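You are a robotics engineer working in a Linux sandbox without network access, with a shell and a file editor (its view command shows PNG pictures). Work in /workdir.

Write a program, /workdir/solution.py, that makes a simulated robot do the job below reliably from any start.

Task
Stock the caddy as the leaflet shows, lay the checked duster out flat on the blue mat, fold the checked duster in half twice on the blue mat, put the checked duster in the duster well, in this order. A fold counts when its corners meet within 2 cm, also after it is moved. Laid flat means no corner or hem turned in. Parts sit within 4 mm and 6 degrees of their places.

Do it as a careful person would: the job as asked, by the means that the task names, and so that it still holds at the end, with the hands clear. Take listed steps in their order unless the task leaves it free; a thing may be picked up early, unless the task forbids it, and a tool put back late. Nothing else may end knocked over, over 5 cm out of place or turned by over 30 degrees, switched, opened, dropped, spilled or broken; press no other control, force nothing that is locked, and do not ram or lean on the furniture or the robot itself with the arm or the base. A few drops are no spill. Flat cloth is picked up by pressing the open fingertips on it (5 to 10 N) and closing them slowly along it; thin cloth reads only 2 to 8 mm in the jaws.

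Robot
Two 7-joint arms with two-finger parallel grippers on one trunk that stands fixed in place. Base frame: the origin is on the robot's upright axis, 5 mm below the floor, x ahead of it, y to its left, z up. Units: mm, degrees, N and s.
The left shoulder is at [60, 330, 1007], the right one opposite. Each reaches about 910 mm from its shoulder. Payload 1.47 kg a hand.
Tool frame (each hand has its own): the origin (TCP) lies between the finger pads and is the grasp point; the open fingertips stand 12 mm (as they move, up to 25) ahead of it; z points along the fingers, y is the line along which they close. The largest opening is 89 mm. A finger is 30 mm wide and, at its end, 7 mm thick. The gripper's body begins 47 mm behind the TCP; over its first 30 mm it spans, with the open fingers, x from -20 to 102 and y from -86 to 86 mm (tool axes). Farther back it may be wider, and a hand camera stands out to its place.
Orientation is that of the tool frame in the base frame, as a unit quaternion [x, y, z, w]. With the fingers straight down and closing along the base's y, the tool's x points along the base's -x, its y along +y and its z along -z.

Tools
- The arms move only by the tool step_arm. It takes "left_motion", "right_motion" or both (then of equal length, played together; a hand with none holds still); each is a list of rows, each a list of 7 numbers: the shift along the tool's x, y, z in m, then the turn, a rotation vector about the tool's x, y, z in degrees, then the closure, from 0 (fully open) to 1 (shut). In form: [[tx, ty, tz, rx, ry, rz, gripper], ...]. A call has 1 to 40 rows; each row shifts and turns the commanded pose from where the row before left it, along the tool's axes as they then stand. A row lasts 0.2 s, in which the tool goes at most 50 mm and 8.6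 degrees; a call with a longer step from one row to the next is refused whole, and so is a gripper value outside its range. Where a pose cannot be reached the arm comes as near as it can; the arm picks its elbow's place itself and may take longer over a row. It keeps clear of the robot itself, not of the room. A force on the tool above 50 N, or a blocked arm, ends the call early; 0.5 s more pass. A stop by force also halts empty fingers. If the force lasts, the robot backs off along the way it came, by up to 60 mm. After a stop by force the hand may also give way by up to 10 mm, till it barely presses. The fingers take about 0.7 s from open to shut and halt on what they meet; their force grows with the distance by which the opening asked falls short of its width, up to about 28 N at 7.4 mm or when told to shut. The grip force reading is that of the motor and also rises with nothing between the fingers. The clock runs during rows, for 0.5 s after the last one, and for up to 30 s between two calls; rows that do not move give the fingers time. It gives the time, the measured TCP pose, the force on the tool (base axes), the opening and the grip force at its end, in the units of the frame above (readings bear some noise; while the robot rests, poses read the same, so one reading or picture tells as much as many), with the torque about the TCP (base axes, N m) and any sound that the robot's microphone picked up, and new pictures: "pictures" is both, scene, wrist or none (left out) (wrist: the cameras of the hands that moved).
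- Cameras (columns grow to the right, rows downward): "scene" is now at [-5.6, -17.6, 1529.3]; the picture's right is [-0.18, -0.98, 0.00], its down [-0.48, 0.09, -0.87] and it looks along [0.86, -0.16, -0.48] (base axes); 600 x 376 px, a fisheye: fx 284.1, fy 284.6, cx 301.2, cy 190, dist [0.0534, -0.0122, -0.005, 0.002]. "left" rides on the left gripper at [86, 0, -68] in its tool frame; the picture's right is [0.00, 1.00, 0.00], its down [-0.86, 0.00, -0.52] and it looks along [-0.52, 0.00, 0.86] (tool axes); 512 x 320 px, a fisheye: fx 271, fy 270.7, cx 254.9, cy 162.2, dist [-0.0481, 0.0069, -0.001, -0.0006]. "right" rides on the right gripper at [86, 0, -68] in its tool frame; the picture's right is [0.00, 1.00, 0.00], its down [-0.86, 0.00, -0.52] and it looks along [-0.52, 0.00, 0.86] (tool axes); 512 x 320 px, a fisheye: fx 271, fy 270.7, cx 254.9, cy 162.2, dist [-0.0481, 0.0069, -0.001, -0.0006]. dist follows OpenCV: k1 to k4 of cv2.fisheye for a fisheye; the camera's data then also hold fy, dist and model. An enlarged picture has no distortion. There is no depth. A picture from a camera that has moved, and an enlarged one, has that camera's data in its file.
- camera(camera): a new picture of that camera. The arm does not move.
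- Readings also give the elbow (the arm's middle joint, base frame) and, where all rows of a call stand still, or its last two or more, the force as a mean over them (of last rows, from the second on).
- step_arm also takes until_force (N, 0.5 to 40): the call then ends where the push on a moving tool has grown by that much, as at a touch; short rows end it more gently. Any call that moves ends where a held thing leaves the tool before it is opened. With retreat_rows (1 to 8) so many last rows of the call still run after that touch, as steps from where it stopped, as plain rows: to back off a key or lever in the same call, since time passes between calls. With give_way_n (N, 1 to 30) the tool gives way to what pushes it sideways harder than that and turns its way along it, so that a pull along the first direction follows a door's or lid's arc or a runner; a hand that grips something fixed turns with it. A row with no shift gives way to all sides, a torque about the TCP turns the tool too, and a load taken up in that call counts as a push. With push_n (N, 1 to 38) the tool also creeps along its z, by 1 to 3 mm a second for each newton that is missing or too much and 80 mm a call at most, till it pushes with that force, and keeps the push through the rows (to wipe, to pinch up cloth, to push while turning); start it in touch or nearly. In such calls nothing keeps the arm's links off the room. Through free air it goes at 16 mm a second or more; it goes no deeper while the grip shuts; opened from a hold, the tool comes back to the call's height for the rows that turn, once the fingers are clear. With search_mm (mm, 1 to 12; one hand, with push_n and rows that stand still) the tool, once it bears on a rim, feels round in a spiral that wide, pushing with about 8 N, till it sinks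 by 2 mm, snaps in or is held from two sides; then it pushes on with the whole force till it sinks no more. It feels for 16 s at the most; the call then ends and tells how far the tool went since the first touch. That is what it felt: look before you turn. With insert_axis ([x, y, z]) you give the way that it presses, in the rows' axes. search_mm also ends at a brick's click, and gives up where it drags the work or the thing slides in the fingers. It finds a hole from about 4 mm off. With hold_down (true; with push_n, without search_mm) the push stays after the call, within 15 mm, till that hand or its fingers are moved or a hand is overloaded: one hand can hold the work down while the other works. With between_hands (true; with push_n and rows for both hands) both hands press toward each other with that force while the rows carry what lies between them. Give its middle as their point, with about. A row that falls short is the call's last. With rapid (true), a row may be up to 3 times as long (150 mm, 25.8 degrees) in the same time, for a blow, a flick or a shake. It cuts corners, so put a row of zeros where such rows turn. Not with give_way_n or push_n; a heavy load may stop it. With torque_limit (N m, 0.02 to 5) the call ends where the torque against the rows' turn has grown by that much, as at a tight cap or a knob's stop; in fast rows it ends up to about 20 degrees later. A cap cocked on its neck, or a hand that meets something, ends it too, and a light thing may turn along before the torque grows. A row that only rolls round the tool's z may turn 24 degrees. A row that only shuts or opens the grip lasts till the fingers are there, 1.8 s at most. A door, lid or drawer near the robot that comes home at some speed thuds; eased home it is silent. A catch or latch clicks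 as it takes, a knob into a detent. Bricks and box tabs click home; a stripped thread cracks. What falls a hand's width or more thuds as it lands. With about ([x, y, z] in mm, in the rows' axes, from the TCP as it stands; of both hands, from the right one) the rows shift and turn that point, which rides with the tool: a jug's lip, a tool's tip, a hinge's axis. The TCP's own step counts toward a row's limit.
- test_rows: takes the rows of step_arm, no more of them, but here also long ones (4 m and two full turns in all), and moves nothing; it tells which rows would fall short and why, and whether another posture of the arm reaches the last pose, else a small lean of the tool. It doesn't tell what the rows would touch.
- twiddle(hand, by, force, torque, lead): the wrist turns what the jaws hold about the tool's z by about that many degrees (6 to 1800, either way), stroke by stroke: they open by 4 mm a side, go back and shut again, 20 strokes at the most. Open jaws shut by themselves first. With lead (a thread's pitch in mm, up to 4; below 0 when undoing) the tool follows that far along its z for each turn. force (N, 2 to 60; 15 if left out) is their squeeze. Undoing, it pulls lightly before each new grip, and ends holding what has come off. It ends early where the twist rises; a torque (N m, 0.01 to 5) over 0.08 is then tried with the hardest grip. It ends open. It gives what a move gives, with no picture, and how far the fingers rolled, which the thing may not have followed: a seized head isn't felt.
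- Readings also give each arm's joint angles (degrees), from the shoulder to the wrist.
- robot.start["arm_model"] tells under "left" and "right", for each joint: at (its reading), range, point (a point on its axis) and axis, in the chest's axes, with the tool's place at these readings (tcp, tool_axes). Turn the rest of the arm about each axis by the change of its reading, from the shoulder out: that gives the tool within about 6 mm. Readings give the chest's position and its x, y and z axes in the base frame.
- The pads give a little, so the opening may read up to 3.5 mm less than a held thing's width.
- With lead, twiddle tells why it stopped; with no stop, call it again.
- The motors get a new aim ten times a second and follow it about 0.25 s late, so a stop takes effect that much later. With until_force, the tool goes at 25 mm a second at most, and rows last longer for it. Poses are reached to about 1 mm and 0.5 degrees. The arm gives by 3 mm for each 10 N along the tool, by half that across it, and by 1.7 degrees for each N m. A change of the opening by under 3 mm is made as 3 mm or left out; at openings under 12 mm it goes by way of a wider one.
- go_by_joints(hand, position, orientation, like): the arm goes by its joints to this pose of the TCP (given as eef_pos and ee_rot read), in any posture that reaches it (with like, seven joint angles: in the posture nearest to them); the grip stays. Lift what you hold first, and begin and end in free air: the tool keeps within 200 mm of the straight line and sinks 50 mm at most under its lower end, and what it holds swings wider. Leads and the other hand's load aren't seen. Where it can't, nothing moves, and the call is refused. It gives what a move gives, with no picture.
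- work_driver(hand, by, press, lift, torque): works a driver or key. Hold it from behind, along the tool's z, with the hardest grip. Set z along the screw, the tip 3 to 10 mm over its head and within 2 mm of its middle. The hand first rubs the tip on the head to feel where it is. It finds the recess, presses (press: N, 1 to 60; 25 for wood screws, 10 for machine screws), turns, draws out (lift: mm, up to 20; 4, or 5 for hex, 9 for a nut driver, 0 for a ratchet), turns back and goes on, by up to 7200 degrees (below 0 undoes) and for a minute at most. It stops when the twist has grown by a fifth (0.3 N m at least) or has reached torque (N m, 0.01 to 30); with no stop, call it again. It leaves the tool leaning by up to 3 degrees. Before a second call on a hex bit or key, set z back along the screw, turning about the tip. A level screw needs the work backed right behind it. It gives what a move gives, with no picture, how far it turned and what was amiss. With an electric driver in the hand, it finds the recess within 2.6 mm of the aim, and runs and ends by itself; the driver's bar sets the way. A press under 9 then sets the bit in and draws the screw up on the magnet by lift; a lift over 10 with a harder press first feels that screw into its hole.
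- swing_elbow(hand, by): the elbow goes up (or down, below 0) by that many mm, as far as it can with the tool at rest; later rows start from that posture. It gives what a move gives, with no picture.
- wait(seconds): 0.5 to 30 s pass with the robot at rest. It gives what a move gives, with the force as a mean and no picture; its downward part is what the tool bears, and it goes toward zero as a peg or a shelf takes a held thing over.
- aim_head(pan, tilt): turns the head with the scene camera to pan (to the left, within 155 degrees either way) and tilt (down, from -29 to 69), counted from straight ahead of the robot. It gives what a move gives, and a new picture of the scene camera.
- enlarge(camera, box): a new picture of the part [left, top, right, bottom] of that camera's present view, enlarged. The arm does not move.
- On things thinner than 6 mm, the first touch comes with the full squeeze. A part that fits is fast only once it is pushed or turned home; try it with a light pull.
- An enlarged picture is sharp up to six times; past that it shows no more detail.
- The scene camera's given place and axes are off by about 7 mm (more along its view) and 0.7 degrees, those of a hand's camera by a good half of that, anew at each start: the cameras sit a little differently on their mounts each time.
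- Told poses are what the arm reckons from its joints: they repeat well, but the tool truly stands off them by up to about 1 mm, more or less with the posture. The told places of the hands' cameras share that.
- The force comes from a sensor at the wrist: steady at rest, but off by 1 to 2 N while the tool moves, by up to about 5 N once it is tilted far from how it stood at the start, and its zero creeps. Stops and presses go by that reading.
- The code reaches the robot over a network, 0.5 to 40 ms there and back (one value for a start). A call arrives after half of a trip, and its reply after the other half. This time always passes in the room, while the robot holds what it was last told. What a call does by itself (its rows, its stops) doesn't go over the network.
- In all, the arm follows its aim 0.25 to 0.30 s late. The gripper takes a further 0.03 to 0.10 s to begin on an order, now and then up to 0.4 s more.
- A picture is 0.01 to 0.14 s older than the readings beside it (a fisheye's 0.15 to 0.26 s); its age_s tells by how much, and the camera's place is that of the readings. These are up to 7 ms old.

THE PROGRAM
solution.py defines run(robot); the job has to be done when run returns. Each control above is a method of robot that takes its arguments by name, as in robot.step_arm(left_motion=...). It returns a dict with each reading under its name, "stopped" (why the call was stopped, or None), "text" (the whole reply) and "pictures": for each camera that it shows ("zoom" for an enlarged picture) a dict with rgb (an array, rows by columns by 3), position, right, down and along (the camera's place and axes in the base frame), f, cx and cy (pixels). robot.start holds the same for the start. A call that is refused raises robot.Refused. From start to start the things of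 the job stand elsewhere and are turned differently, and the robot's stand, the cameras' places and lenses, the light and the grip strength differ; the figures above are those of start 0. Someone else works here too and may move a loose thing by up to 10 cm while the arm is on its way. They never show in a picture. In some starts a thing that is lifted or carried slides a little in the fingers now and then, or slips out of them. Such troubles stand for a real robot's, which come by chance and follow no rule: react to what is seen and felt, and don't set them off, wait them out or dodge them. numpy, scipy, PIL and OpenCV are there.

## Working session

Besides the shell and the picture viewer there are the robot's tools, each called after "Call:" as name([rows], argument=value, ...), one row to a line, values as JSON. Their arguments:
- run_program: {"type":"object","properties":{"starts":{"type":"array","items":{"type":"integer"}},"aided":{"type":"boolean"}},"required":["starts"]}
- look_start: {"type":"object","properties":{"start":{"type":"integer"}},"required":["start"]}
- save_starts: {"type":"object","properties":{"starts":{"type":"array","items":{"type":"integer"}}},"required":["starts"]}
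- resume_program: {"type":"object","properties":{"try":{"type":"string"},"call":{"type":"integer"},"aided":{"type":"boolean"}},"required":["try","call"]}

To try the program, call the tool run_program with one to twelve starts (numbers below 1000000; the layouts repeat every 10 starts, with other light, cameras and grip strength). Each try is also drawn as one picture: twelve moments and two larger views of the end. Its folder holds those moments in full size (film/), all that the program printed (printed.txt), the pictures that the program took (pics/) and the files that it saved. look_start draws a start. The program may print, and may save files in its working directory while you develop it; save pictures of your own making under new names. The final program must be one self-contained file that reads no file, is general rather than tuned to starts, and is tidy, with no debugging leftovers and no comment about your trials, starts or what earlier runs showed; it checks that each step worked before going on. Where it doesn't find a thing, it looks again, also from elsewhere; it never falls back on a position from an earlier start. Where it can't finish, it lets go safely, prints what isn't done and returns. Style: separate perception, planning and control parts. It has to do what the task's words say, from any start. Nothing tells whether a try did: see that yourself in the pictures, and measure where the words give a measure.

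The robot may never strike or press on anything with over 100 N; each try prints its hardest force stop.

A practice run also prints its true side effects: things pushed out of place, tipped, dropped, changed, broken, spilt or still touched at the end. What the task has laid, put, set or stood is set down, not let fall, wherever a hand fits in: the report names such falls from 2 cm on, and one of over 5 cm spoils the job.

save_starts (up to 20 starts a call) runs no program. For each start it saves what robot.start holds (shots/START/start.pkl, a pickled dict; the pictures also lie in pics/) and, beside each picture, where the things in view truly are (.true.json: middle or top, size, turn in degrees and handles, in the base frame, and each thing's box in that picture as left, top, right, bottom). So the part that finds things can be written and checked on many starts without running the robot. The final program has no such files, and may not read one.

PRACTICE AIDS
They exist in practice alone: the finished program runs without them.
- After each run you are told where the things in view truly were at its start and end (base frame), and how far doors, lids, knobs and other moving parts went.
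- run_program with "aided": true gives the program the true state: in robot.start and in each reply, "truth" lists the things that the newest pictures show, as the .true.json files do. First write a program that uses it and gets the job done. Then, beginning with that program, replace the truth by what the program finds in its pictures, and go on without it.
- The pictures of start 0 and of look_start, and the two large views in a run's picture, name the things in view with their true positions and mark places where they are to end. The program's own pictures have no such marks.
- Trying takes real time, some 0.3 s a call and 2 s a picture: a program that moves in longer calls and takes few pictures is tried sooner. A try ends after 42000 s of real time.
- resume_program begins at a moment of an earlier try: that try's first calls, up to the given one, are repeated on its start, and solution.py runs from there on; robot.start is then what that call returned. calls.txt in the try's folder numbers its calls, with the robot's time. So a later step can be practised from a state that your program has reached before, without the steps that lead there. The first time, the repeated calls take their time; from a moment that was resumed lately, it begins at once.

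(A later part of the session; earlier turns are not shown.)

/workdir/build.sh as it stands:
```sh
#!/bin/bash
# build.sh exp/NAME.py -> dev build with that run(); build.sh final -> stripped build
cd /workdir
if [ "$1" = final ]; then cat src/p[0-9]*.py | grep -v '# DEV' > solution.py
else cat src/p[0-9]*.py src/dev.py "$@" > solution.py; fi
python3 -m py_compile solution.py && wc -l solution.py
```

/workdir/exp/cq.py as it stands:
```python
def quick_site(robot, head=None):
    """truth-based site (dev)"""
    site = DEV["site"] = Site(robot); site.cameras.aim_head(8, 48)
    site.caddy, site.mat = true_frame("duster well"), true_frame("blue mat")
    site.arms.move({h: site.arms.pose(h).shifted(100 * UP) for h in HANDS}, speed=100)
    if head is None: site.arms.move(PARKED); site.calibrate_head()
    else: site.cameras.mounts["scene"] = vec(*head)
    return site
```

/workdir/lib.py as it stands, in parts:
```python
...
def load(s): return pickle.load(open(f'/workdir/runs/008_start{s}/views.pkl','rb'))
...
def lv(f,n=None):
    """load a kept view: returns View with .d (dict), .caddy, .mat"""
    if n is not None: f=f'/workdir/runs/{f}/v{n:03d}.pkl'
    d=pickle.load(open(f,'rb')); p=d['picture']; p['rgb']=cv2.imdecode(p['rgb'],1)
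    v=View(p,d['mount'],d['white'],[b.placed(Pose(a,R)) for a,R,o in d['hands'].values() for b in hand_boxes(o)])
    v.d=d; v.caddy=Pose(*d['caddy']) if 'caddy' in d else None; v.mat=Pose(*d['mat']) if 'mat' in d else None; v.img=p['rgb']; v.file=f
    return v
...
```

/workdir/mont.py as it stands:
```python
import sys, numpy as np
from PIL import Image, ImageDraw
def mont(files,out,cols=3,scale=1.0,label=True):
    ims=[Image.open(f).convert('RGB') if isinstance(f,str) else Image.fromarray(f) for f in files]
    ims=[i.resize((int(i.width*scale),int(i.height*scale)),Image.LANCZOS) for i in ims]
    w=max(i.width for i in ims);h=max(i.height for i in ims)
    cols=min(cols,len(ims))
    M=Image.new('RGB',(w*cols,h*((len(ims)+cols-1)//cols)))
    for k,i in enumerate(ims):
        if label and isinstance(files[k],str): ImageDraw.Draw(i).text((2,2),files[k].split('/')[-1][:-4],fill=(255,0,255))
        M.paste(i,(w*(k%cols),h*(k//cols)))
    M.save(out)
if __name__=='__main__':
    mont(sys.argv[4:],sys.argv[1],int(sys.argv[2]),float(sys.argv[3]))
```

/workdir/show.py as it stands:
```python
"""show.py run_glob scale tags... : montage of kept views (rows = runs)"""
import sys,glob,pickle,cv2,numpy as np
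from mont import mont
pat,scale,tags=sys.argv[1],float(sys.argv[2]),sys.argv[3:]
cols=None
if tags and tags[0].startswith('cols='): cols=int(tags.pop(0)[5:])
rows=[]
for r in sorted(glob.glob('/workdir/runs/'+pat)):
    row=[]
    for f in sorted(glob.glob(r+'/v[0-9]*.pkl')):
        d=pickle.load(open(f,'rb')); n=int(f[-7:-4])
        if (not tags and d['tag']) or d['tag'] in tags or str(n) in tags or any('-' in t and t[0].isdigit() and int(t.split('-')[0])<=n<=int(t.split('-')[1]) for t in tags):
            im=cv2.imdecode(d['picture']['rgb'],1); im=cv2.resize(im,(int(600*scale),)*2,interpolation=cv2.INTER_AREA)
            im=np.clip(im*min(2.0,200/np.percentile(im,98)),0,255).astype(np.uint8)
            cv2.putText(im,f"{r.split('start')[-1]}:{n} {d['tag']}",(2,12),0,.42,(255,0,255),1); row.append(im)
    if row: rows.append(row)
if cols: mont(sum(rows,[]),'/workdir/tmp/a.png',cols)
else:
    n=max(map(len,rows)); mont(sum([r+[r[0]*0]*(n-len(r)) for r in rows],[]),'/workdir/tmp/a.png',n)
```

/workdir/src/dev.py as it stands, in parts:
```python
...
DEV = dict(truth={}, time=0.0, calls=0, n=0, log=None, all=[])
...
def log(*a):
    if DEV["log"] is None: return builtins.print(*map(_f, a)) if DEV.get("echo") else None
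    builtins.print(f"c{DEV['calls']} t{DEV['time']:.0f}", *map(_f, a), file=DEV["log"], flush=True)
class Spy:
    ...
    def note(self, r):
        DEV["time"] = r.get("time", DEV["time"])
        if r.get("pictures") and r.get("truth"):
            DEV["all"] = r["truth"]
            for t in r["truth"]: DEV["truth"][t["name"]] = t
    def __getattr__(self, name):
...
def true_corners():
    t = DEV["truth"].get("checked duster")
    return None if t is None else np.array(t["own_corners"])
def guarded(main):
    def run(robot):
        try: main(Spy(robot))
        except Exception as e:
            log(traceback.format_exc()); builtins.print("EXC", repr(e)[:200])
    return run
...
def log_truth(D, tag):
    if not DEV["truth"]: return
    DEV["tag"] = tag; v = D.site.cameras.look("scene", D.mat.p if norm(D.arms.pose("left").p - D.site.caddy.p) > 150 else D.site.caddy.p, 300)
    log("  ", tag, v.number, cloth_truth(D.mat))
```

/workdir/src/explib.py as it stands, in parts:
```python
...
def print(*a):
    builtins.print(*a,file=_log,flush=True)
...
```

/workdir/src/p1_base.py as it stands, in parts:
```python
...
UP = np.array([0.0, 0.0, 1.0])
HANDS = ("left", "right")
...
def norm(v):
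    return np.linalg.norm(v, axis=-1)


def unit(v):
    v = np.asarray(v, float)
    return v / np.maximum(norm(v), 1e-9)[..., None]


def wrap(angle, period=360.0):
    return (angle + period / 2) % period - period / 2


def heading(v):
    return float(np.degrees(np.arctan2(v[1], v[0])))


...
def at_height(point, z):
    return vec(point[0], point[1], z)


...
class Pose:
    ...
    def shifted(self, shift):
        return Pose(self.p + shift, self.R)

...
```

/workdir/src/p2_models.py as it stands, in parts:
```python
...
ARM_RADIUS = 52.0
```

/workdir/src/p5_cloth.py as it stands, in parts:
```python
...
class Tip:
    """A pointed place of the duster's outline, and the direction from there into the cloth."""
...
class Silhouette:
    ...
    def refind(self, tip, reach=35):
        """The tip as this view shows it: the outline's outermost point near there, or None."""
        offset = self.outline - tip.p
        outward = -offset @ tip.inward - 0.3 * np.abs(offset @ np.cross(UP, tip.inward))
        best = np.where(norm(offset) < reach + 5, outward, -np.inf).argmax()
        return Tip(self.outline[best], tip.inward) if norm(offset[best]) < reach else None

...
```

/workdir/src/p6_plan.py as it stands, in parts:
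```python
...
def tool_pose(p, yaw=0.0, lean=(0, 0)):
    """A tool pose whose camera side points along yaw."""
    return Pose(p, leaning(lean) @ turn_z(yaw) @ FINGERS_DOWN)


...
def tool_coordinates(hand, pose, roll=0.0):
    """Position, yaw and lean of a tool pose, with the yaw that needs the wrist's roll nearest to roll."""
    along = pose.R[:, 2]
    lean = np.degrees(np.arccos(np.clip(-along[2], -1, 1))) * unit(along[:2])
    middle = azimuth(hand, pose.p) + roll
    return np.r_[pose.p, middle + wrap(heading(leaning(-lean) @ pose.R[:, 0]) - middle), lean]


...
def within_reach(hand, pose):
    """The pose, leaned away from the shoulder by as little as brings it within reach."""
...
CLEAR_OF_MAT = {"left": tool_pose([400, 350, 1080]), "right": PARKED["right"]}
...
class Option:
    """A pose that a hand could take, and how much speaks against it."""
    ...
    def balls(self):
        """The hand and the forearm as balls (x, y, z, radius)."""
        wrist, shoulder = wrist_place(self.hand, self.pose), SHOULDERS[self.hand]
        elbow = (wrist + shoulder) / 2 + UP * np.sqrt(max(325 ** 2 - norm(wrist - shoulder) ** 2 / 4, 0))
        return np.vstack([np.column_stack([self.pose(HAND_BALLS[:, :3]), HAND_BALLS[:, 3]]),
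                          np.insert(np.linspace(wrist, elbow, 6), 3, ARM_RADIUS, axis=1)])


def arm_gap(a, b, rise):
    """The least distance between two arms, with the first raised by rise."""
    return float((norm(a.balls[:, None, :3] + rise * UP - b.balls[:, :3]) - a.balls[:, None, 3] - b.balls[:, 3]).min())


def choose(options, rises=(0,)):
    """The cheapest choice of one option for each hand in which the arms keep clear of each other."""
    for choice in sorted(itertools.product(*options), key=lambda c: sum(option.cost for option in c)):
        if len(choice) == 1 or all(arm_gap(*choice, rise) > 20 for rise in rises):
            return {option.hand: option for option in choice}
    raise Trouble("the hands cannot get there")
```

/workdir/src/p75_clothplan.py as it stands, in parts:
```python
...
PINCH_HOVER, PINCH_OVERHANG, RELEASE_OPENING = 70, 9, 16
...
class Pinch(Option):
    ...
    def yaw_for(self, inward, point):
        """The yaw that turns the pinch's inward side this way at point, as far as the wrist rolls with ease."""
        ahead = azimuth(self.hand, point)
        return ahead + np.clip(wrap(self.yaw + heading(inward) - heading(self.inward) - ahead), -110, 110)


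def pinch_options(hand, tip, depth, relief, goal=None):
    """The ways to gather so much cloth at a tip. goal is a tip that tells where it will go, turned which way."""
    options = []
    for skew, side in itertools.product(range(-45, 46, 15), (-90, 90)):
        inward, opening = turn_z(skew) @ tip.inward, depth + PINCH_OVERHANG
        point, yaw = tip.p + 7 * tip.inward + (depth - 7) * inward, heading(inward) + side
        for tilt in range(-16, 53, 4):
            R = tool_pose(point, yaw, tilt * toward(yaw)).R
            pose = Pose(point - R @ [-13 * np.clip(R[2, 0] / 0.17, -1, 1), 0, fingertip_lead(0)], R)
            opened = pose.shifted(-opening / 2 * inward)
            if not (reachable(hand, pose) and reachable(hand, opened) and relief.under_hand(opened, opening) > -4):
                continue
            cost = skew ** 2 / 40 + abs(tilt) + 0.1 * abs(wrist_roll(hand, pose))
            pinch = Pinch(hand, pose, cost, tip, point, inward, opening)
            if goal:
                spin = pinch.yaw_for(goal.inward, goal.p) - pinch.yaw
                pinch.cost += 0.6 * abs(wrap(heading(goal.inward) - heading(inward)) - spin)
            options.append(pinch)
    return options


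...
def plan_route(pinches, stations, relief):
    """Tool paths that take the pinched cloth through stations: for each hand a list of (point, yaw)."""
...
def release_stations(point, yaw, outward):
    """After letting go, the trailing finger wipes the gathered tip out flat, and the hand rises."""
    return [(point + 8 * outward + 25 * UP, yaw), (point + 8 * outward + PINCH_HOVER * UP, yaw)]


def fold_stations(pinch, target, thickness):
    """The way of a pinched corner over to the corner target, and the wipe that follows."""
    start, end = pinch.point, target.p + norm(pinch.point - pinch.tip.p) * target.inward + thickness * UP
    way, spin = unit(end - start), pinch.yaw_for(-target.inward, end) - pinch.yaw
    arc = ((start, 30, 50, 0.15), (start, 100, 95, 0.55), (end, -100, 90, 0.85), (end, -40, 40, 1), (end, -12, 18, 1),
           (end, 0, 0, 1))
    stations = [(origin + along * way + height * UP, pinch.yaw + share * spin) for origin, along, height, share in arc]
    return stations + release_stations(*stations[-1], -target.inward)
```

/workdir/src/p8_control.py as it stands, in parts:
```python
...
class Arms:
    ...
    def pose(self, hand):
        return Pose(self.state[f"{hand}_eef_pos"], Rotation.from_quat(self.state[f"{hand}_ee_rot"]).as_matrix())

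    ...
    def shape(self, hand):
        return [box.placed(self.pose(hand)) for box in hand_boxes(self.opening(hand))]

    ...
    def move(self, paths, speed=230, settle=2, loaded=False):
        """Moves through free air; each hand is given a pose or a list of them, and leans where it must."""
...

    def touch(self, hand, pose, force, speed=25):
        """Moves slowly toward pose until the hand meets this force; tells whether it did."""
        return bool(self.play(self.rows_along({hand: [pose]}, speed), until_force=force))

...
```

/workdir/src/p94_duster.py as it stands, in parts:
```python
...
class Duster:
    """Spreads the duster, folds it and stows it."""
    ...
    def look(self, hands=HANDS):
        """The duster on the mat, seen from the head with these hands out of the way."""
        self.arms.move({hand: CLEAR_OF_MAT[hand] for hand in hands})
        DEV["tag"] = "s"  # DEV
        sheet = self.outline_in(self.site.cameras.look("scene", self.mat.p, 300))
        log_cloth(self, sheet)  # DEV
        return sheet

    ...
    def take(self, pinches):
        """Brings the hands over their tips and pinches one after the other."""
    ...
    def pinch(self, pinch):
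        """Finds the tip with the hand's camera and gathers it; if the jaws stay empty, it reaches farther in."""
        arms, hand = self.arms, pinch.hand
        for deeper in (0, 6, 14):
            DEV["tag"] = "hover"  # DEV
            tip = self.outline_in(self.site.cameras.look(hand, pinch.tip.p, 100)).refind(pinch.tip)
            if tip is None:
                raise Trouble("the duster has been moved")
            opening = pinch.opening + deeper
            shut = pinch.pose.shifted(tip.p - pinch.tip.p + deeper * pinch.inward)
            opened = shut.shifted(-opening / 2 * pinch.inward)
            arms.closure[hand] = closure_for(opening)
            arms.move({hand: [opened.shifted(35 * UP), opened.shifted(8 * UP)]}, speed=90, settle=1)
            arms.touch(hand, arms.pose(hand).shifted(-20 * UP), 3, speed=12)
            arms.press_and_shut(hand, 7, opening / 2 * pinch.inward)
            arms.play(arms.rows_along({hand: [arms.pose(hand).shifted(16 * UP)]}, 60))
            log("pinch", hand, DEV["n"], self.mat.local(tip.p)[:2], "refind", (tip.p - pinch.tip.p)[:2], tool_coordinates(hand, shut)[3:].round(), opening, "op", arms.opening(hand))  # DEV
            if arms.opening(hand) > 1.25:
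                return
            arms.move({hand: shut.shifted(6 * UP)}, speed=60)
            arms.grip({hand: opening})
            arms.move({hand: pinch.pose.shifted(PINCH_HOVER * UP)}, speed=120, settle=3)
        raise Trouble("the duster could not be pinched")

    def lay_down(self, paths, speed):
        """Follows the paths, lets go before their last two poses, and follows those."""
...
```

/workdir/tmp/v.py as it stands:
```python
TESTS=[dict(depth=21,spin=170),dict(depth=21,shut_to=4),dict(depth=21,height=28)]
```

```bash
cd /workdir && python3 -c "
from lib import *
v=lv('024_start5',2)
for t in v.d['truth']:
    if 'duster' in t['name']: print(t)
import json,glob
for f in sorted(glob.glob('shots/*/pics/*scene.true.json'))[:3]:
    d=json.load(open(f)); d=d if isinstance(d,list) else d.get('things',d)
    print([t for t in d if 'checked' in t['name']])
"; cat runs/024_start5/log.txt | cut -c1-220; ls runs/024_start5 | head -8; python3 show.py '024*' .36 cols=6 2-30
```

```text
{'name': 'checked duster', 'centre': [666.0, -122.0, 741.0], 'corners': [[783.0, 39.0, 747.0], [502.0, -12.0, 740.0], [555.0, -289.0, 740.0], [829.0, -216.0, 742.0]], 'top_z': 753.0, 'own_corners': [[502.0, -12.0, 740.0], [555.0, -289.0, 740.0], [829.0, -216.0, 742.0], [770.0, 44.0, 752.0]], 'lies_open': 0.94}
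{'name': 'duster well', 'top': [698.0, 306.0, 755.0], 'size': [210.0, 210.0], 'yaw': -85.0}
[{'name': 'checked duster', 'centre': [722.0, -270.0, 763.0], 'corners': [[727.0, -176.0, 759.0], [643.0, -245.0, 762.0], [730.0, -417.0, 746.0], [757.0, -409.0, 746.0]], 'top_z': 801.0, 'own_corners': [[716.0, -217.0, 746.0], [643.0, -245.0, 762.0], [757.0, -409.0, 746.0], [777.0, -230.0, 748.0]], 'lies_open': 0.25, 'box': [312, 250, 375, 286]}]
[{'name': 'checked duster', 'centre': [660.0, -279.0, 747.0], 'corners': [[653.0, -177.0, 736.0], [578.0, -249.0, 738.0], [672.0, -423.0, 746.0], [745.0, -327.0, 757.0]], 'top_z': 783.0, 'own_corners': [[650.0, -219.0, 733.0], [578.0, -249.0, 738.0], [689.0, -395.0, 733.0], [711.0, -234.0, 734.0]], 'lies_open': 0.3, 'box': [420, 179, 484, 213]}]
[{'name': 'checked duster', 'centre': [722.0, -270.0, 763.0], 'corners': [[727.0, -176.0, 759.0], [643.0, -245.0, 762.0], [730.0, -417.0, 746.0], [757.0, -409.0, 746.0]], 'top_z': 801.0, 'own_corners': [[716.0, -217.0, 746.0], [643.0, -245.0, 762.0], [757.0, -409.0, 746.0], [777.0, -230.0, 748.0]], 'lies_open': 0.25, 'box': [375, 105, 438, 139]}]
c6 t303 LOOK 1 share 1.01 [292 286 280 289] rag 11 | [[-187,129,1],[-159,-152,1],[120,-103,3],[84,161,13]] open 0.94 top 14
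c6 t303 foot 180.00 112 114.41
c8 t304 LOOK 2 share 1.01 [292 286 280 289] rag 11 | [[-187,129,1],[-159,-152,1],[120,-103,3],[84,161,13]] open 0.94 top 14
c14 t317 pinch left 3 [-157.2 -156.2] refind [-2.7 -2.9] [-34.  27. -18.] 30 op 1.90
c19 t324 pinch right 4 [ 120.7 -104.1] refind [-14.8   1.9] [58. 17. 27.] 30 op 2.40
c21 t330    down 5 [[-186,131,1],[-165,105,8],[81,144,12],[83,171,12]] open 0.44 top 33
c29 t337    off right [777.4  18.3 955.7 -32.6  20.2  16.3] 3.32 0.30 0.94 [24.60 56.20 -0.80 43.80 8.90 55.00 53.50] []
c30 t342    off right [ 330. -560. 1100.    0.    0.    0.] 5.14 0.28 200.38 [-4.90 -28.00 -26.20 117.90 -12.10 87.60 -27.80] []
c31 t342 LOOK 8 share 0.48 [294 141 282 140] rag 20 | [[-189,123,1],[-170,111,25],[77,162,25],[80,171,13]] open 0.47 top 25
c36 t351    pressed 10 [[-189,123,1],[-170,111,25],[82,179,15],[86,180,5]] open 0.48 top 25
c39 t354 [[-189,123,1],[-170,111,25],[81,174,22],[86,177,9]] open 0.47 top 25
c42 t360 LOOK 12 share 0.49 [295 144 282 139] rag 15 | [[-189,123,1],[-170,111,25],[81,174,22],[86,177,9]] open 0.47 top 25
c48 t374 pinch left 13 [-186.8  121.2] refind [-1.7 -0.1] [-120.    0.    0.] 36 op 1.90
c49 t374    pinched 14 [[-180,116,2],[-162,109,41],[81,174,22],[86,177,9]] open 0.47 top 41
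c51 t375    down 15 [[-182,115,1],[-162,109,31],[81,174,22],[86,177,9]] open 0.47 top 31
c59 t386 LOOK 17 share 0.49 [291 143 282 142] rag 18 | [[-183,115,1],[-183,129,16],[81,174,22],[86,177,9]] open 0.48 top 22
c60 t391    off right [791.8 -55.5 835.4  62.2  22.4  42.5] 3.63 0.39 50.60 [14.10 55.90 0.40 67.80 62.30 37.80 -93.00] []
c65 t399 pinch left 18 [ 88.3 173.6] refind [-7.5 -1.7] [-13.  20.  -4.] 36 op 3.20
c70 t407 pinch right 19 [111.1  63.1] refind [-15.1   7.9] [62. 22. 42.] 36 op 2.40
c72 t413    down 20 [[-184,120,1],[-180,132,14],[-152,105,32],[-153,103,16]] open 0.24 top 36
c81 t427    off left [ 400.  350. 1080.    0.    0.    0.] 3.08 0.43 224.78 [-29.90 -29.70 20.10 124.10 9.80 83.90 -13.10] []
c82 t427 LOOK 23 share 0.26 [146 156 150 131] rag 21 | [[-185,119,1],[-182,133,12],[-158,110,41],[-155,100,22]] open 0.24 top 48
c88 t440 pinch left 24 [-188.   132.4] refind [-13.1   4.4] [46.  0.  0.] 43 op 0.00
c96 t453 pinch left 25 [-182.8  135.7] refind [-8.3  8.1] [46.  0.  0.] 49 op 1.60
c99 t463    down 26 [[43,244,13],[-4,476,39],[9,311,38],[76,225,1]] open 0.38 top 68
c107 t473 LOOK 28 share 0.06 [165  49 165  49] rag 34 | [[43,244,13],[-4,481,31],[9,311,38],[76,225,1]] open 0.38 top 66
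c108 t473 [[8,-184,-3],[-40,53,15],[-26,-117,22],[40,-203,-15]] open 0.38 top 50
calls.txt
film
film.png
log.txt
pics
printed.txt
solution.py
v001.pkl
```

View /workdir/tmp/a.png

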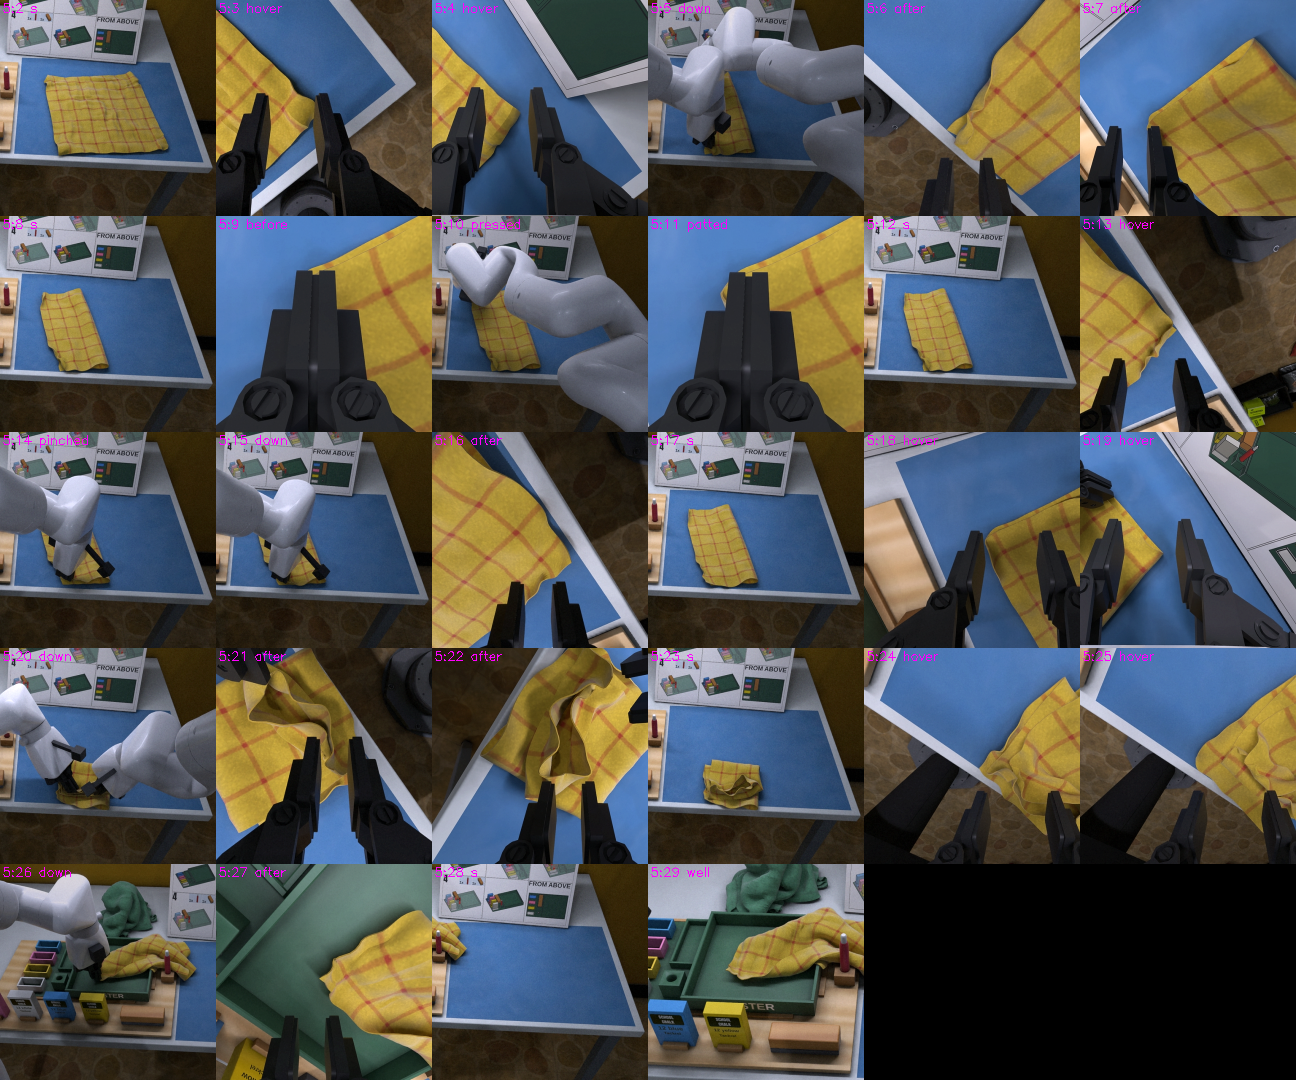

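```bash
cd /workdir && python3 - <<'E'
import re
s=open('src/p75_clothplan.py').read()
s=s.replace('''def pinch_options(hand, tip, depth, relief, goal=None):''','''def pinch_options(hand, tip, depth, relief, goal=None, way=None):''')
s=s.replace('''            cost = skew ** 2 / 40 + abs(tilt)''','''            off_way = skew if way is None else wrap(heading(inward) - heading(way))
            cost = off_way ** 2 / 20 + abs(tilt)''')
a=s.index('def fold_stations')
s=s[:a]+'''def fold_stations(pinch, target, thickness):
    """The way of a pinched corner over to the corner target, and away from there."""
    start, end = pinch.point, target.p + 7 * target.inward + thickness * UP
    way = unit(at_height(end - start, 0))
    spin = pinch.yaw_for(2 * (pinch.inward @ way) * way - pinch.inward, end) - pinch.yaw
    arc = ((start, 30, 50, 0.15), (start, 100, 95, 0.55), (end, -100, 90, 0.85), (end, -40, 40, 1), (end, -12, 18, 1),
           (end, 0, 0, 1))
    stations = [(origin + along * way + height * UP, pinch.yaw + share * spin) for origin, along, height, share in arc]
    return stations + release_stations(*stations[-1], way)
'''
open('src/p75_clothplan.py','w').write(s)
s=open('src/p94_duster.py').read()
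s=s.replace("for deeper in (0, 6, 14):","for deeper in (0, 4, 9, 16):")
open('src/p94_duster.py','w').write(s)
E
cat > exp/e9.py <<'E'
def fold(D, moves, depth, thickness, square):
    sheet = D.look()
    corners = [sheet.refind(corner) or corner for corner in sheet.corners]
    K = true_corners()
    for c in corners:
        k = K[norm(K - c.p).argmin()]
        if norm(k - c.p) < 35: log("corner err", D.mat.R.T @ (c.p - k))
    opts = []
    for hand, (a, b) in moves.items():
        way = unit(corners[b].p - corners[a].p)
        opts.append(pinch_options(hand, corners[a], depth, D.relief, Tip(corners[b].p, way if square else -corners[b].inward), way if square else None))
    pinches = choose(opts, rises=(0, -PINCH_HOVER))
    for hand, (a, b) in moves.items():
        near = K[norm(K - corners[b].p) < 35]
        if len(near): corners[b] = Tip(at_height(near.mean(0), D.mat.p[2]), corners[b].inward)
    stations = {hand: fold_stations(pinches[hand], corners[to], thickness) for hand, (_, to) in moves.items()}
    paths = plan_route(pinches, stations, D.relief)
    D.take(pinches); log_truth(D, "lifted")
    D.lay_down(paths, 90)
def main(robot):
    site = quick_site(robot, (5.6, .4, 2.3, -.7, -.4, 0)); D = Duster(site)
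    fold(D, {"left": (0, 3), "right": (1, 2)}, V["d1"], 5, V["sq"])
    fold(D, {"left": (2, 3), "right": (1, 0)}, V["d2"], 9, False)
    D.look()
run = guarded(main)
E
echo 'V=dict(d1=13,d2=15,sq=True)' > tmp/v.py; ./build.sh exp/cq.py tmp/v.py exp/e9.py
```

```text
1596 solution.py
```

Call:
resume_program(try="015_start5", call=134, aided=true)

```text
start 5: the program ran to its end; ended at 311 s after 9 calls; force stops 0; side effects: none; picture: runs/027_start5/film.png
truly, at the start (base frame, mm): chalk carton middle [503.0, 570.0, 793.0], turned -85.0 degrees; chalk carton middle [510.0, 482.0, 793.0], turned -85.0 degrees; chalk carton middle [518.0, 395.0, 793.0], turned -85.0 degrees; chalk carton middle [525.0, 307.0, 793.0], turned -85.0 degrees; board rubber middle [534.0, 188.0, 768.0], turned 5.0 degrees; chalk holder middle [691.0, 150.0, 802.0], turned -85.0 degrees; checked duster middle [763.0, -131.0, 754.0], its own corners [[708.0, -100.0, 740.0], [682.0, -174.0, 755.0], [863.0, -171.0, 740.0], [773.0, -61.0, 740.0]], 29% lying open; blue mat top [700.0, -124.0, 739.0], turned -85.0 degrees; duster well top [698.0, 306.0, 755.0], turned -85.0 degrees; caddy kit board middle [645.0, 373.0, 757.0], turned -85.0 degrees; blackboard caddy middle [693.0, 377.0, 768.0], turned -85.0 degrees
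truly, at the end (base frame, mm): chalk carton middle [503.0, 570.0, 793.0], turned -85.0 degrees; chalk carton middle [510.0, 482.0, 793.0], turned -85.0 degrees; chalk carton middle [518.0, 395.0, 793.0], turned -85.0 degrees; chalk carton middle [525.0, 307.0, 793.0], turned -85.0 degrees; board rubber middle [534.0, 188.0, 768.0], turned 5.0 degrees; chalk holder middle [691.0, 150.0, 802.0], turned -85.0 degrees; checked duster middle [666.0, -122.0, 741.0], its own corners [[502.0, -12.0, 740.0], [555.0, -289.0, 740.0], [829.0, -216.0, 742.0], [770.0, 44.0, 752.0]], 94% lying open; blue mat top [700.0, -124.0, 739.0], turned -85.0 degrees; duster well top [698.0, 306.0, 755.0], turned -85.0 degrees; blackboard set leaflet middle [977.0, -27.0, 872.0], turned -90.0 degrees
EXC Trouble('the left hand fell short of its aim')
```

```bash
cd /workdir; cat runs/027_start5/log.txt | grep -v ' off ' | cut -c1-200;  python3 show.py '027*' .36 cols=6 2-30
```

```text
c6 t303 LOOK 1 share 1.01 [292 286 280 290] rag 11 | [[-187,129,1],[-159,-152,1],[120,-103,3],[84,161,13]] open 0.94 top 14
c6 t303 foot 180.00 112 114.41
c8 t304 LOOK 2 share 1.01 [292 286 280 289] rag 11 | [[-187,129,1],[-159,-152,1],[120,-103,3],[84,161,13]] open 0.94 top 14
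c8 t304 corner err [ 4.6 -1.8 -1. ]
c8 t304 corner err [14.8 -4.4 -3. ]
c8 t304 corner err [ 11.3  -1.9 -13. ]
c8 t304 corner err [ 0.4 -5.  -1. ]
c9 t311 Traceback (most recent call last):
  File "solution.py", line 1550, in run
    try: main(Spy(robot))
         ~~~~^^^^^^^^^^^^
  File "solution.py", line 1593, in main
    fold(D, {"left": (0, 3), "right": (1, 2)}, V["d1"], 5, V["sq"])
    ~~~~^^^^^^^^^^^^^^^^^^^^^^^^^^^^^^^^^^^^^^^^^^^^^^^^^^^^^^^^^^^
  File "solution.py", line 1589, in fold
    D.take(pinches); log_truth(D, "lifted")
    ~~~~~~^^^^^^^^^
  File "solution.py", line 1360, in take
    self.arms.move({hand: [pinch.pose.shifted(rise * UP) for rise in (190, PINCH_HOVER)]
    ~~~~~~~~~~~~~~^^^^^^^^^^^^^^^^^^^^^^^^^^^^^^^^^^^^^^^^^^^^^^^^^^^^^^^^^^^^^^^^^^^^^^
                    for hand, pinch in pinches.items()}, settle=3)
                    ^^^^^^^^^^^^^^^^^^^^^^^^^^^^^^^^^^^^^^^^^^^^^^
  File "solution.py", line 1201, in move
    raise Trouble(f"the {hand} hand fell short of its aim")
<run_path>.Trouble: the left hand fell short of its aim
```

View /workdir/tmp/a.png

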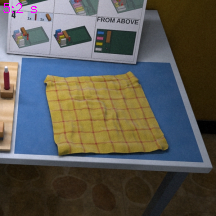

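```bash
cd /workdir && grep ' off ' runs/027_start5/log.txt | cut -c1-600; tail -2 runs/027_start5/calls.txt | cut -c1-300; python3 -c "
import cv2,glob
im=cv2.imread('runs/027_start5/film.png'); print(im.shape); h=im.shape[0]; cv2.imwrite('tmp/a.png',cv2.resize(im[int(h*.55):],None,fx=.7,fy=.7))"; cat tmp/t.py | head -40
```

```text
c9 t311    off left [ 554.1 -277.9  835.4   -3.6   47.9   -3. ] 91.16 0.49 36.52 [76.70 54.30 -31.40 64.60 -22.60 40.70 73.60] [right hand out of reach, approached as far as the arm can: row 15 (row 15: the arm would meet the other arm; short by 6.0 mm and 0.0 degrees)]
142 303.9 s enlarge
143 310.9 s step_arm
(1000, 1280, 3)
import sys; sys.path.insert(0,'/workdir')
from lib import *
v=lv('022_start5',1)
class S_(Site):
    def __init__(s): s.caddy,s.mat,s.parts,s.arms=v.caddy,v.mat,{},None
class D_(Duster):
    def look(s,h=None): return s.outline_in(v)
    def take(s,p): print({h:(tool_coordinates(h,q.pose).round(),q.cost) for h,q in p.items()})
    def lay_down(s,paths,sp):
        for a in zip(*paths.values()): print([tool_coordinates(h,p).round().astype(int).tolist() for h,p in zip(paths,a)])
t=time.time();D=D_(S_()); s=D.look(); print(s.sides(),s.raggedness(),s.share,time.time()-t)
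D.fold(s,{"left": (0, 3), "right": (1, 2)}, TIP_DEPTH, 5);print(time.time()-t)
D.stow(s);print(time.time()-t)
p,y=D.take_hem(s);print(y,time.time()-t); D.lay_out(p,y,255);print(time.time()-t)
print([leaflet_foot(w,w.mat) for w in [lv(f'010_start{s}',11) for s in (11,12,13,15,16,17,18,19)]])
```

View /workdir/tmp/a.png

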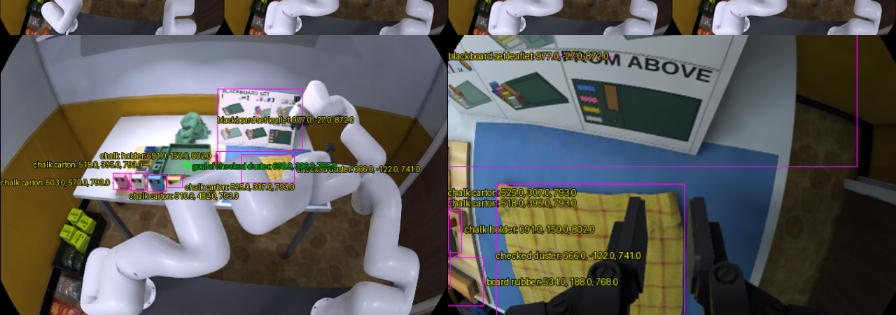

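```bash
cd /workdir && python3 - <<'E'
s=open('src/p6_plan.py').read()
s=s.replace('"""The hand and the forearm as balls','"""The hand and the arm as balls')
s=s.replace("np.insert(np.linspace(wrist, elbow, 6), 3, ARM_RADIUS, axis=1)])","np.insert(np.linspace([wrist, shoulder], elbow, 6).reshape(-1, 3), 3, ARM_RADIUS, axis=1)])")
open('src/p6_plan.py','w').write(s)
s=open('src/p75_clothplan.py').read()
s=s.replace("off_way ** 2 / 20","off_way ** 2 / 200")
s=s.replace('''                spin = pinch.yaw_for(goal.inward, goal.p) - pinch.yaw
                pinch.cost += 0.6 * abs(wrap(heading(goal.inward) - heading(inward)) - spin)''','''                final = goal.inward if way is None else 2 * (inward @ way) * way - inward
                spin = pinch.yaw_for(final, goal.p) - pinch.yaw
                pinch.cost += 0.6 * abs(wrap(heading(final) - heading(inward)) - spin)''')
open('src/p75_clothplan.py','w').write(s)
E
sed -i 's/V\["d2"\], 9, False/V["d2"], 9, True/' exp/e9.py; ./build.sh exp/cq.py tmp/v.py exp/e9.py
```

```text
1597 solution.py
```

Call:
resume_program(try="015_start5", call=134, aided=true)

```text
start 5: the program ran to its end; ended at 312 s after 9 calls; force stops 0; side effects: none; picture: runs/028_start5/film.png
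truly, at the start (base frame, mm): chalk carton middle [503.0, 570.0, 793.0], turned -85.0 degrees; chalk carton middle [510.0, 482.0, 793.0], turned -85.0 degrees; chalk carton middle [518.0, 395.0, 793.0], turned -85.0 degrees; chalk carton middle [525.0, 307.0, 793.0], turned -85.0 degrees; board rubber middle [534.0, 188.0, 768.0], turned 5.0 degrees; chalk holder middle [691.0, 150.0, 802.0], turned -85.0 degrees; checked duster middle [763.0, -131.0, 754.0], its own corners [[708.0, -100.0, 740.0], [682.0, -174.0, 755.0], [863.0, -171.0, 740.0], [773.0, -61.0, 740.0]], 29% lying open; blue mat top [700.0, -124.0, 739.0], turned -85.0 degrees; duster well top [698.0, 306.0, 755.0], turned -85.0 degrees; caddy kit board middle [645.0, 373.0, 757.0], turned -85.0 degrees; blackboard caddy middle [693.0, 377.0, 768.0], turned -85.0 degrees
truly, at the end (base frame, mm): chalk carton middle [503.0, 570.0, 793.0], turned -85.0 degrees; chalk carton middle [510.0, 482.0, 793.0], turned -85.0 degrees; chalk carton middle [518.0, 395.0, 793.0], turned -85.0 degrees; chalk carton middle [525.0, 307.0, 793.0], turned -85.0 degrees; board rubber middle [534.0, 188.0, 768.0], turned 5.0 degrees; chalk holder middle [691.0, 150.0, 802.0], turned -85.0 degrees; checked duster middle [666.0, -122.0, 741.0], its own corners [[502.0, -12.0, 740.0], [555.0, -289.0, 740.0], [829.0, -216.0, 742.0], [770.0, 44.0, 752.0]], 94% lying open; blue mat top [700.0, -124.0, 739.0], turned -85.0 degrees; duster well top [698.0, 306.0, 755.0], turned -85.0 degrees; blackboard set leaflet middle [977.0, -27.0, 872.0], turned -90.0 degrees
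EXC Trouble('the left hand fell short of its aim')
```

```bash
cd /workdir; cat runs/028_start5/log.txt | grep -v ' off .*\[\]$' | cut -c1-260 | tail -n +8;  python3 show.py '028*' .36 cols=6 2-30
```

```text
c9 t312    off left [ 554.1 -277.9  835.4   -3.6   47.9   -3. ] 91.11 0.21 36.50 [76.10 54.90 -31.00 63.50 -23.30 41.20 73.80] [right hand out of reach, approached as far as the arm can: row 15 (row 15: the arm would meet the other arm; short by 8.0 mm and 0.0
c9 t312 Traceback (most recent call last):
  File "solution.py", line 1551, in run
    try: main(Spy(robot))
         ~~~~^^^^^^^^^^^^
  File "solution.py", line 1594, in main
    fold(D, {"left": (0, 3), "right": (1, 2)}, V["d1"], 5, V["sq"])
    ~~~~^^^^^^^^^^^^^^^^^^^^^^^^^^^^^^^^^^^^^^^^^^^^^^^^^^^^^^^^^^^
  File "solution.py", line 1590, in fold
    D.take(pinches); log_truth(D, "lifted")
    ~~~~~~^^^^^^^^^
  File "solution.py", line 1361, in take
    self.arms.move({hand: [pinch.pose.shifted(rise * UP) for rise in (190, PINCH_HOVER)]
    ~~~~~~~~~~~~~~^^^^^^^^^^^^^^^^^^^^^^^^^^^^^^^^^^^^^^^^^^^^^^^^^^^^^^^^^^^^^^^^^^^^^^
                    for hand, pinch in pinches.items()}, settle=3)
                    ^^^^^^^^^^^^^^^^^^^^^^^^^^^^^^^^^^^^^^^^^^^^^^
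  File "solution.py", line 1202, in move
    raise Trouble(f"the {hand} hand fell short of its aim")
<run_path>.Trouble: the left hand fell short of its aim
```

View /workdir/tmp/a.png

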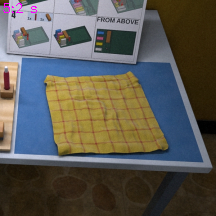

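```bash
cd /workdir && python3 - <<'E'
s=open('src/p6_plan.py').read()
s=s.replace("def arm_gap(a, b, rise):","def arm_gap(a, b, rise=0):")
s+='''

def moving_order(starts, paths):
    """Whether the hands best follow their paths together or one after the other, as groups of hands."""
    def room(order):
        stands, gaps = {hand: [Option(hand, starts[hand], 0)] for hand in HANDS}, []
        for group in order:
            for hand in group:
                knots = [tool_coordinates(hand, within_reach(hand, pose)) for pose in (starts[hand], *paths[hand])]
                stands[hand] = [Option(hand, tool_pose(c[:3], c[3], c[4:]), 0)
                                for a, b in zip(knots, knots[1:]) for c in np.linspace(a, b, 9)[1:]]
            gaps += [arm_gap(*(s[min(k, len(s) - 1)] for s in stands.values())) for k in range(len(stands[group[0]]))]
            stands = {hand: s[-1:] for hand, s in stands.items()}
        return np.minimum(np.array(gaps) - 70, 0).min()

    return max([[list(paths)], *([[hand] for hand in order] for order in itertools.permutations(paths))], key=room)
'''
open('src/p6_plan.py','w').write(s)
s=open('src/p8_control.py').read()
s=s.replace('''    def touch(self''','''    def travel(self, paths, settle=2):
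        """Moves hands that are not tied to each other, in an order that keeps the arms apart."""
        paths = {hand: path if isinstance(path, list) else [path] for hand, path in paths.items()}
        for group in moving_order({hand: self.pose(hand) for hand in HANDS}, paths):
            self.move({hand: paths[hand] for hand in group}, settle=settle)

    def touch(self''')
open('src/p8_control.py','w').write(s)
s=open('src/p94_duster.py').read()
s=s.replace("self.arms.move({hand: CLEAR_OF_MAT","self.arms.travel({hand: CLEAR_OF_MAT")
s=s.replace('''self.arms.move({hand: [pinch.pose.shifted(rise * UP) for rise in (190, PINCH_HOVER)]
                        for''','''self.arms.travel({hand: [pinch.pose.shifted(rise * UP) for rise in (190, PINCH_HOVER)]
                          for''')
open('src/p94_duster.py','w').write(s)
s=open('src/dev.py').read()
s=s.replace('''        DEV["time"] = r.get("time", DEV["time"])
''','''        DEV["time"] = r.get("time", DEV["time"])
        if "left_elbow" in r:
            with open("states.pkl", "ab") as f: pickle.dump(dict(call=DEV["calls"], **{k: v for k, v in r.items() if k.startswith(("left_", "right_"))}), f)
''')
open('src/dev.py','w').write(s)
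E
./build.sh exp/cq.py tmp/v.py exp/e9.py
```

```text
1621 solution.py
```

Call:
resume_program(try="015_start5", call=134, aided=true)

```text
start 5: the program ran to its end; ended at 443 s after 97 calls; force stops 0; side effects: none; picture: runs/029_start5/film.png
truly, at the start (base frame, mm): chalk carton middle [503.0, 570.0, 793.0], turned -85.0 degrees; chalk carton middle [510.0, 482.0, 793.0], turned -85.0 degrees; chalk carton middle [518.0, 395.0, 793.0], turned -85.0 degrees; chalk carton middle [525.0, 307.0, 793.0], turned -85.0 degrees; board rubber middle [534.0, 188.0, 768.0], turned 5.0 degrees; chalk holder middle [691.0, 150.0, 802.0], turned -85.0 degrees; checked duster middle [763.0, -131.0, 754.0], its own corners [[708.0, -100.0, 740.0], [682.0, -174.0, 755.0], [863.0, -171.0, 740.0], [773.0, -61.0, 740.0]], 29% lying open; blue mat top [700.0, -124.0, 739.0], turned -85.0 degrees; duster well top [698.0, 306.0, 755.0], turned -85.0 degrees; caddy kit board middle [645.0, 373.0, 757.0], turned -85.0 degrees; blackboard caddy middle [693.0, 377.0, 768.0], turned -85.0 degrees
truly, at the end (base frame, mm): chalk carton middle [503.0, 570.0, 793.0], turned -85.0 degrees; chalk carton middle [510.0, 482.0, 793.0], turned -85.0 degrees; chalk carton middle [518.0, 395.0, 793.0], turned -85.0 degrees; chalk carton middle [525.0, 307.0, 793.0], turned -85.0 degrees; board rubber middle [534.0, 188.0, 768.0], turned 5.0 degrees; chalk holder middle [691.0, 150.0, 802.0], turned -85.0 degrees; checked duster middle [576.0, -68.0, 746.0], its own corners [[520.0, 2.0, 740.0], [505.0, -19.0, 749.0], [511.0, -41.0, 742.0], [501.0, 1.0, 751.0]], 26% lying open; blue mat top [700.0, -124.0, 739.0], turned -85.0 degrees; duster well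 top [698.0, 306.0, 755.0], turned -85.0 degrees; caddy kit board middle [645.0, 373.0, 757.0], turned -85.0 degrees; blackboard caddy middle [693.0, 377.0, 768.0], turned -85.0 degrees
```

```bash
cd /workdir; cat runs/029_start5/log.txt | grep -v ' off .*\[\]$' | grep -v '^  ' | cut -c1-260 | tail -n +8;  python3 show.py '029*' .36 cols=6 2-30
```

```text
c15 t321 pinch left 3 [-159.5 -159.6] refind [-4.7 -6.5] [-4. 48. -3.] 22 op 0.00
c23 t332 pinch left 4 [-154.7 -154.3] refind [-0.4 -0.8] [-4. 48. -3.] 26 op 1.60
c28 t339 pinch right 5 [ 123.4 -107.8] refind [-11.8  -1.5] [13. 20.  4.] 22 op 0.00
c36 t350 pinch right 6 [ 129.7 -110.1] refind [-5.3 -3.3] [13. 20.  4.] 26 op 1.60
c37 t350    lifted 7 [[-175,129,1],[-150,-138,15],[120,-96,9],[99,150,13]] open 0.92 top 22
c39 t356    down 8 [[-176,147,1],[-182,126,13],[77,154,9],[102,151,12]] open 0.47 top 27
c49 t368 LOOK 11 share 0.51 [293 136 315 146] rag 27 | [[-174,147,1],[-190,124,14],[78,151,24],[101,149,13]] open 0.5 top 25
c49 t368 corner err [ 10.4  -0.5 -13. ]
c49 t368 corner err [ 1.4 -4.1 -1. ]
c55 t381 pinch left 12 [109.7 145.7] refind [-1.8 -2.7] [-68.  15. -37.] 24 op 1.10
c63 t393 pinch left 13 [104.4 141.3] refind [-6.7 -7.5] [-68.  15. -37.] 28 op 1.10
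c71 t405 pinch left 14 [100.9 136.6] refind [ -9.7 -12.5] [-68.  15. -37.] 33 op 1.60
c76 t412 pinch right 15 [114.6  42.6] refind [-10.4   4.1] [68. 15. 37.] 24 op 1.10
c84 t424 pinch right 16 [115.6  42.6] refind [-9.4  4.2] [68. 15. 37.] 28 op 1.90
c85 t424    lifted 17 [[-169,139,1],[-183,115,14],[64,145,35],[76,143,24]] open 0.46 top 35
c87 t430    down 18 [[-169,138,1],[-183,118,13],[-180,98,3],[-174,140,27]] open 0.25 top 29
c97 t443 LOOK 21 share 0.27 [152 147 156 143] rag 17 | [[-168,141,1],[-185,122,10],[-181,99,3],[-187,142,12]] open 0.26 top 28
```

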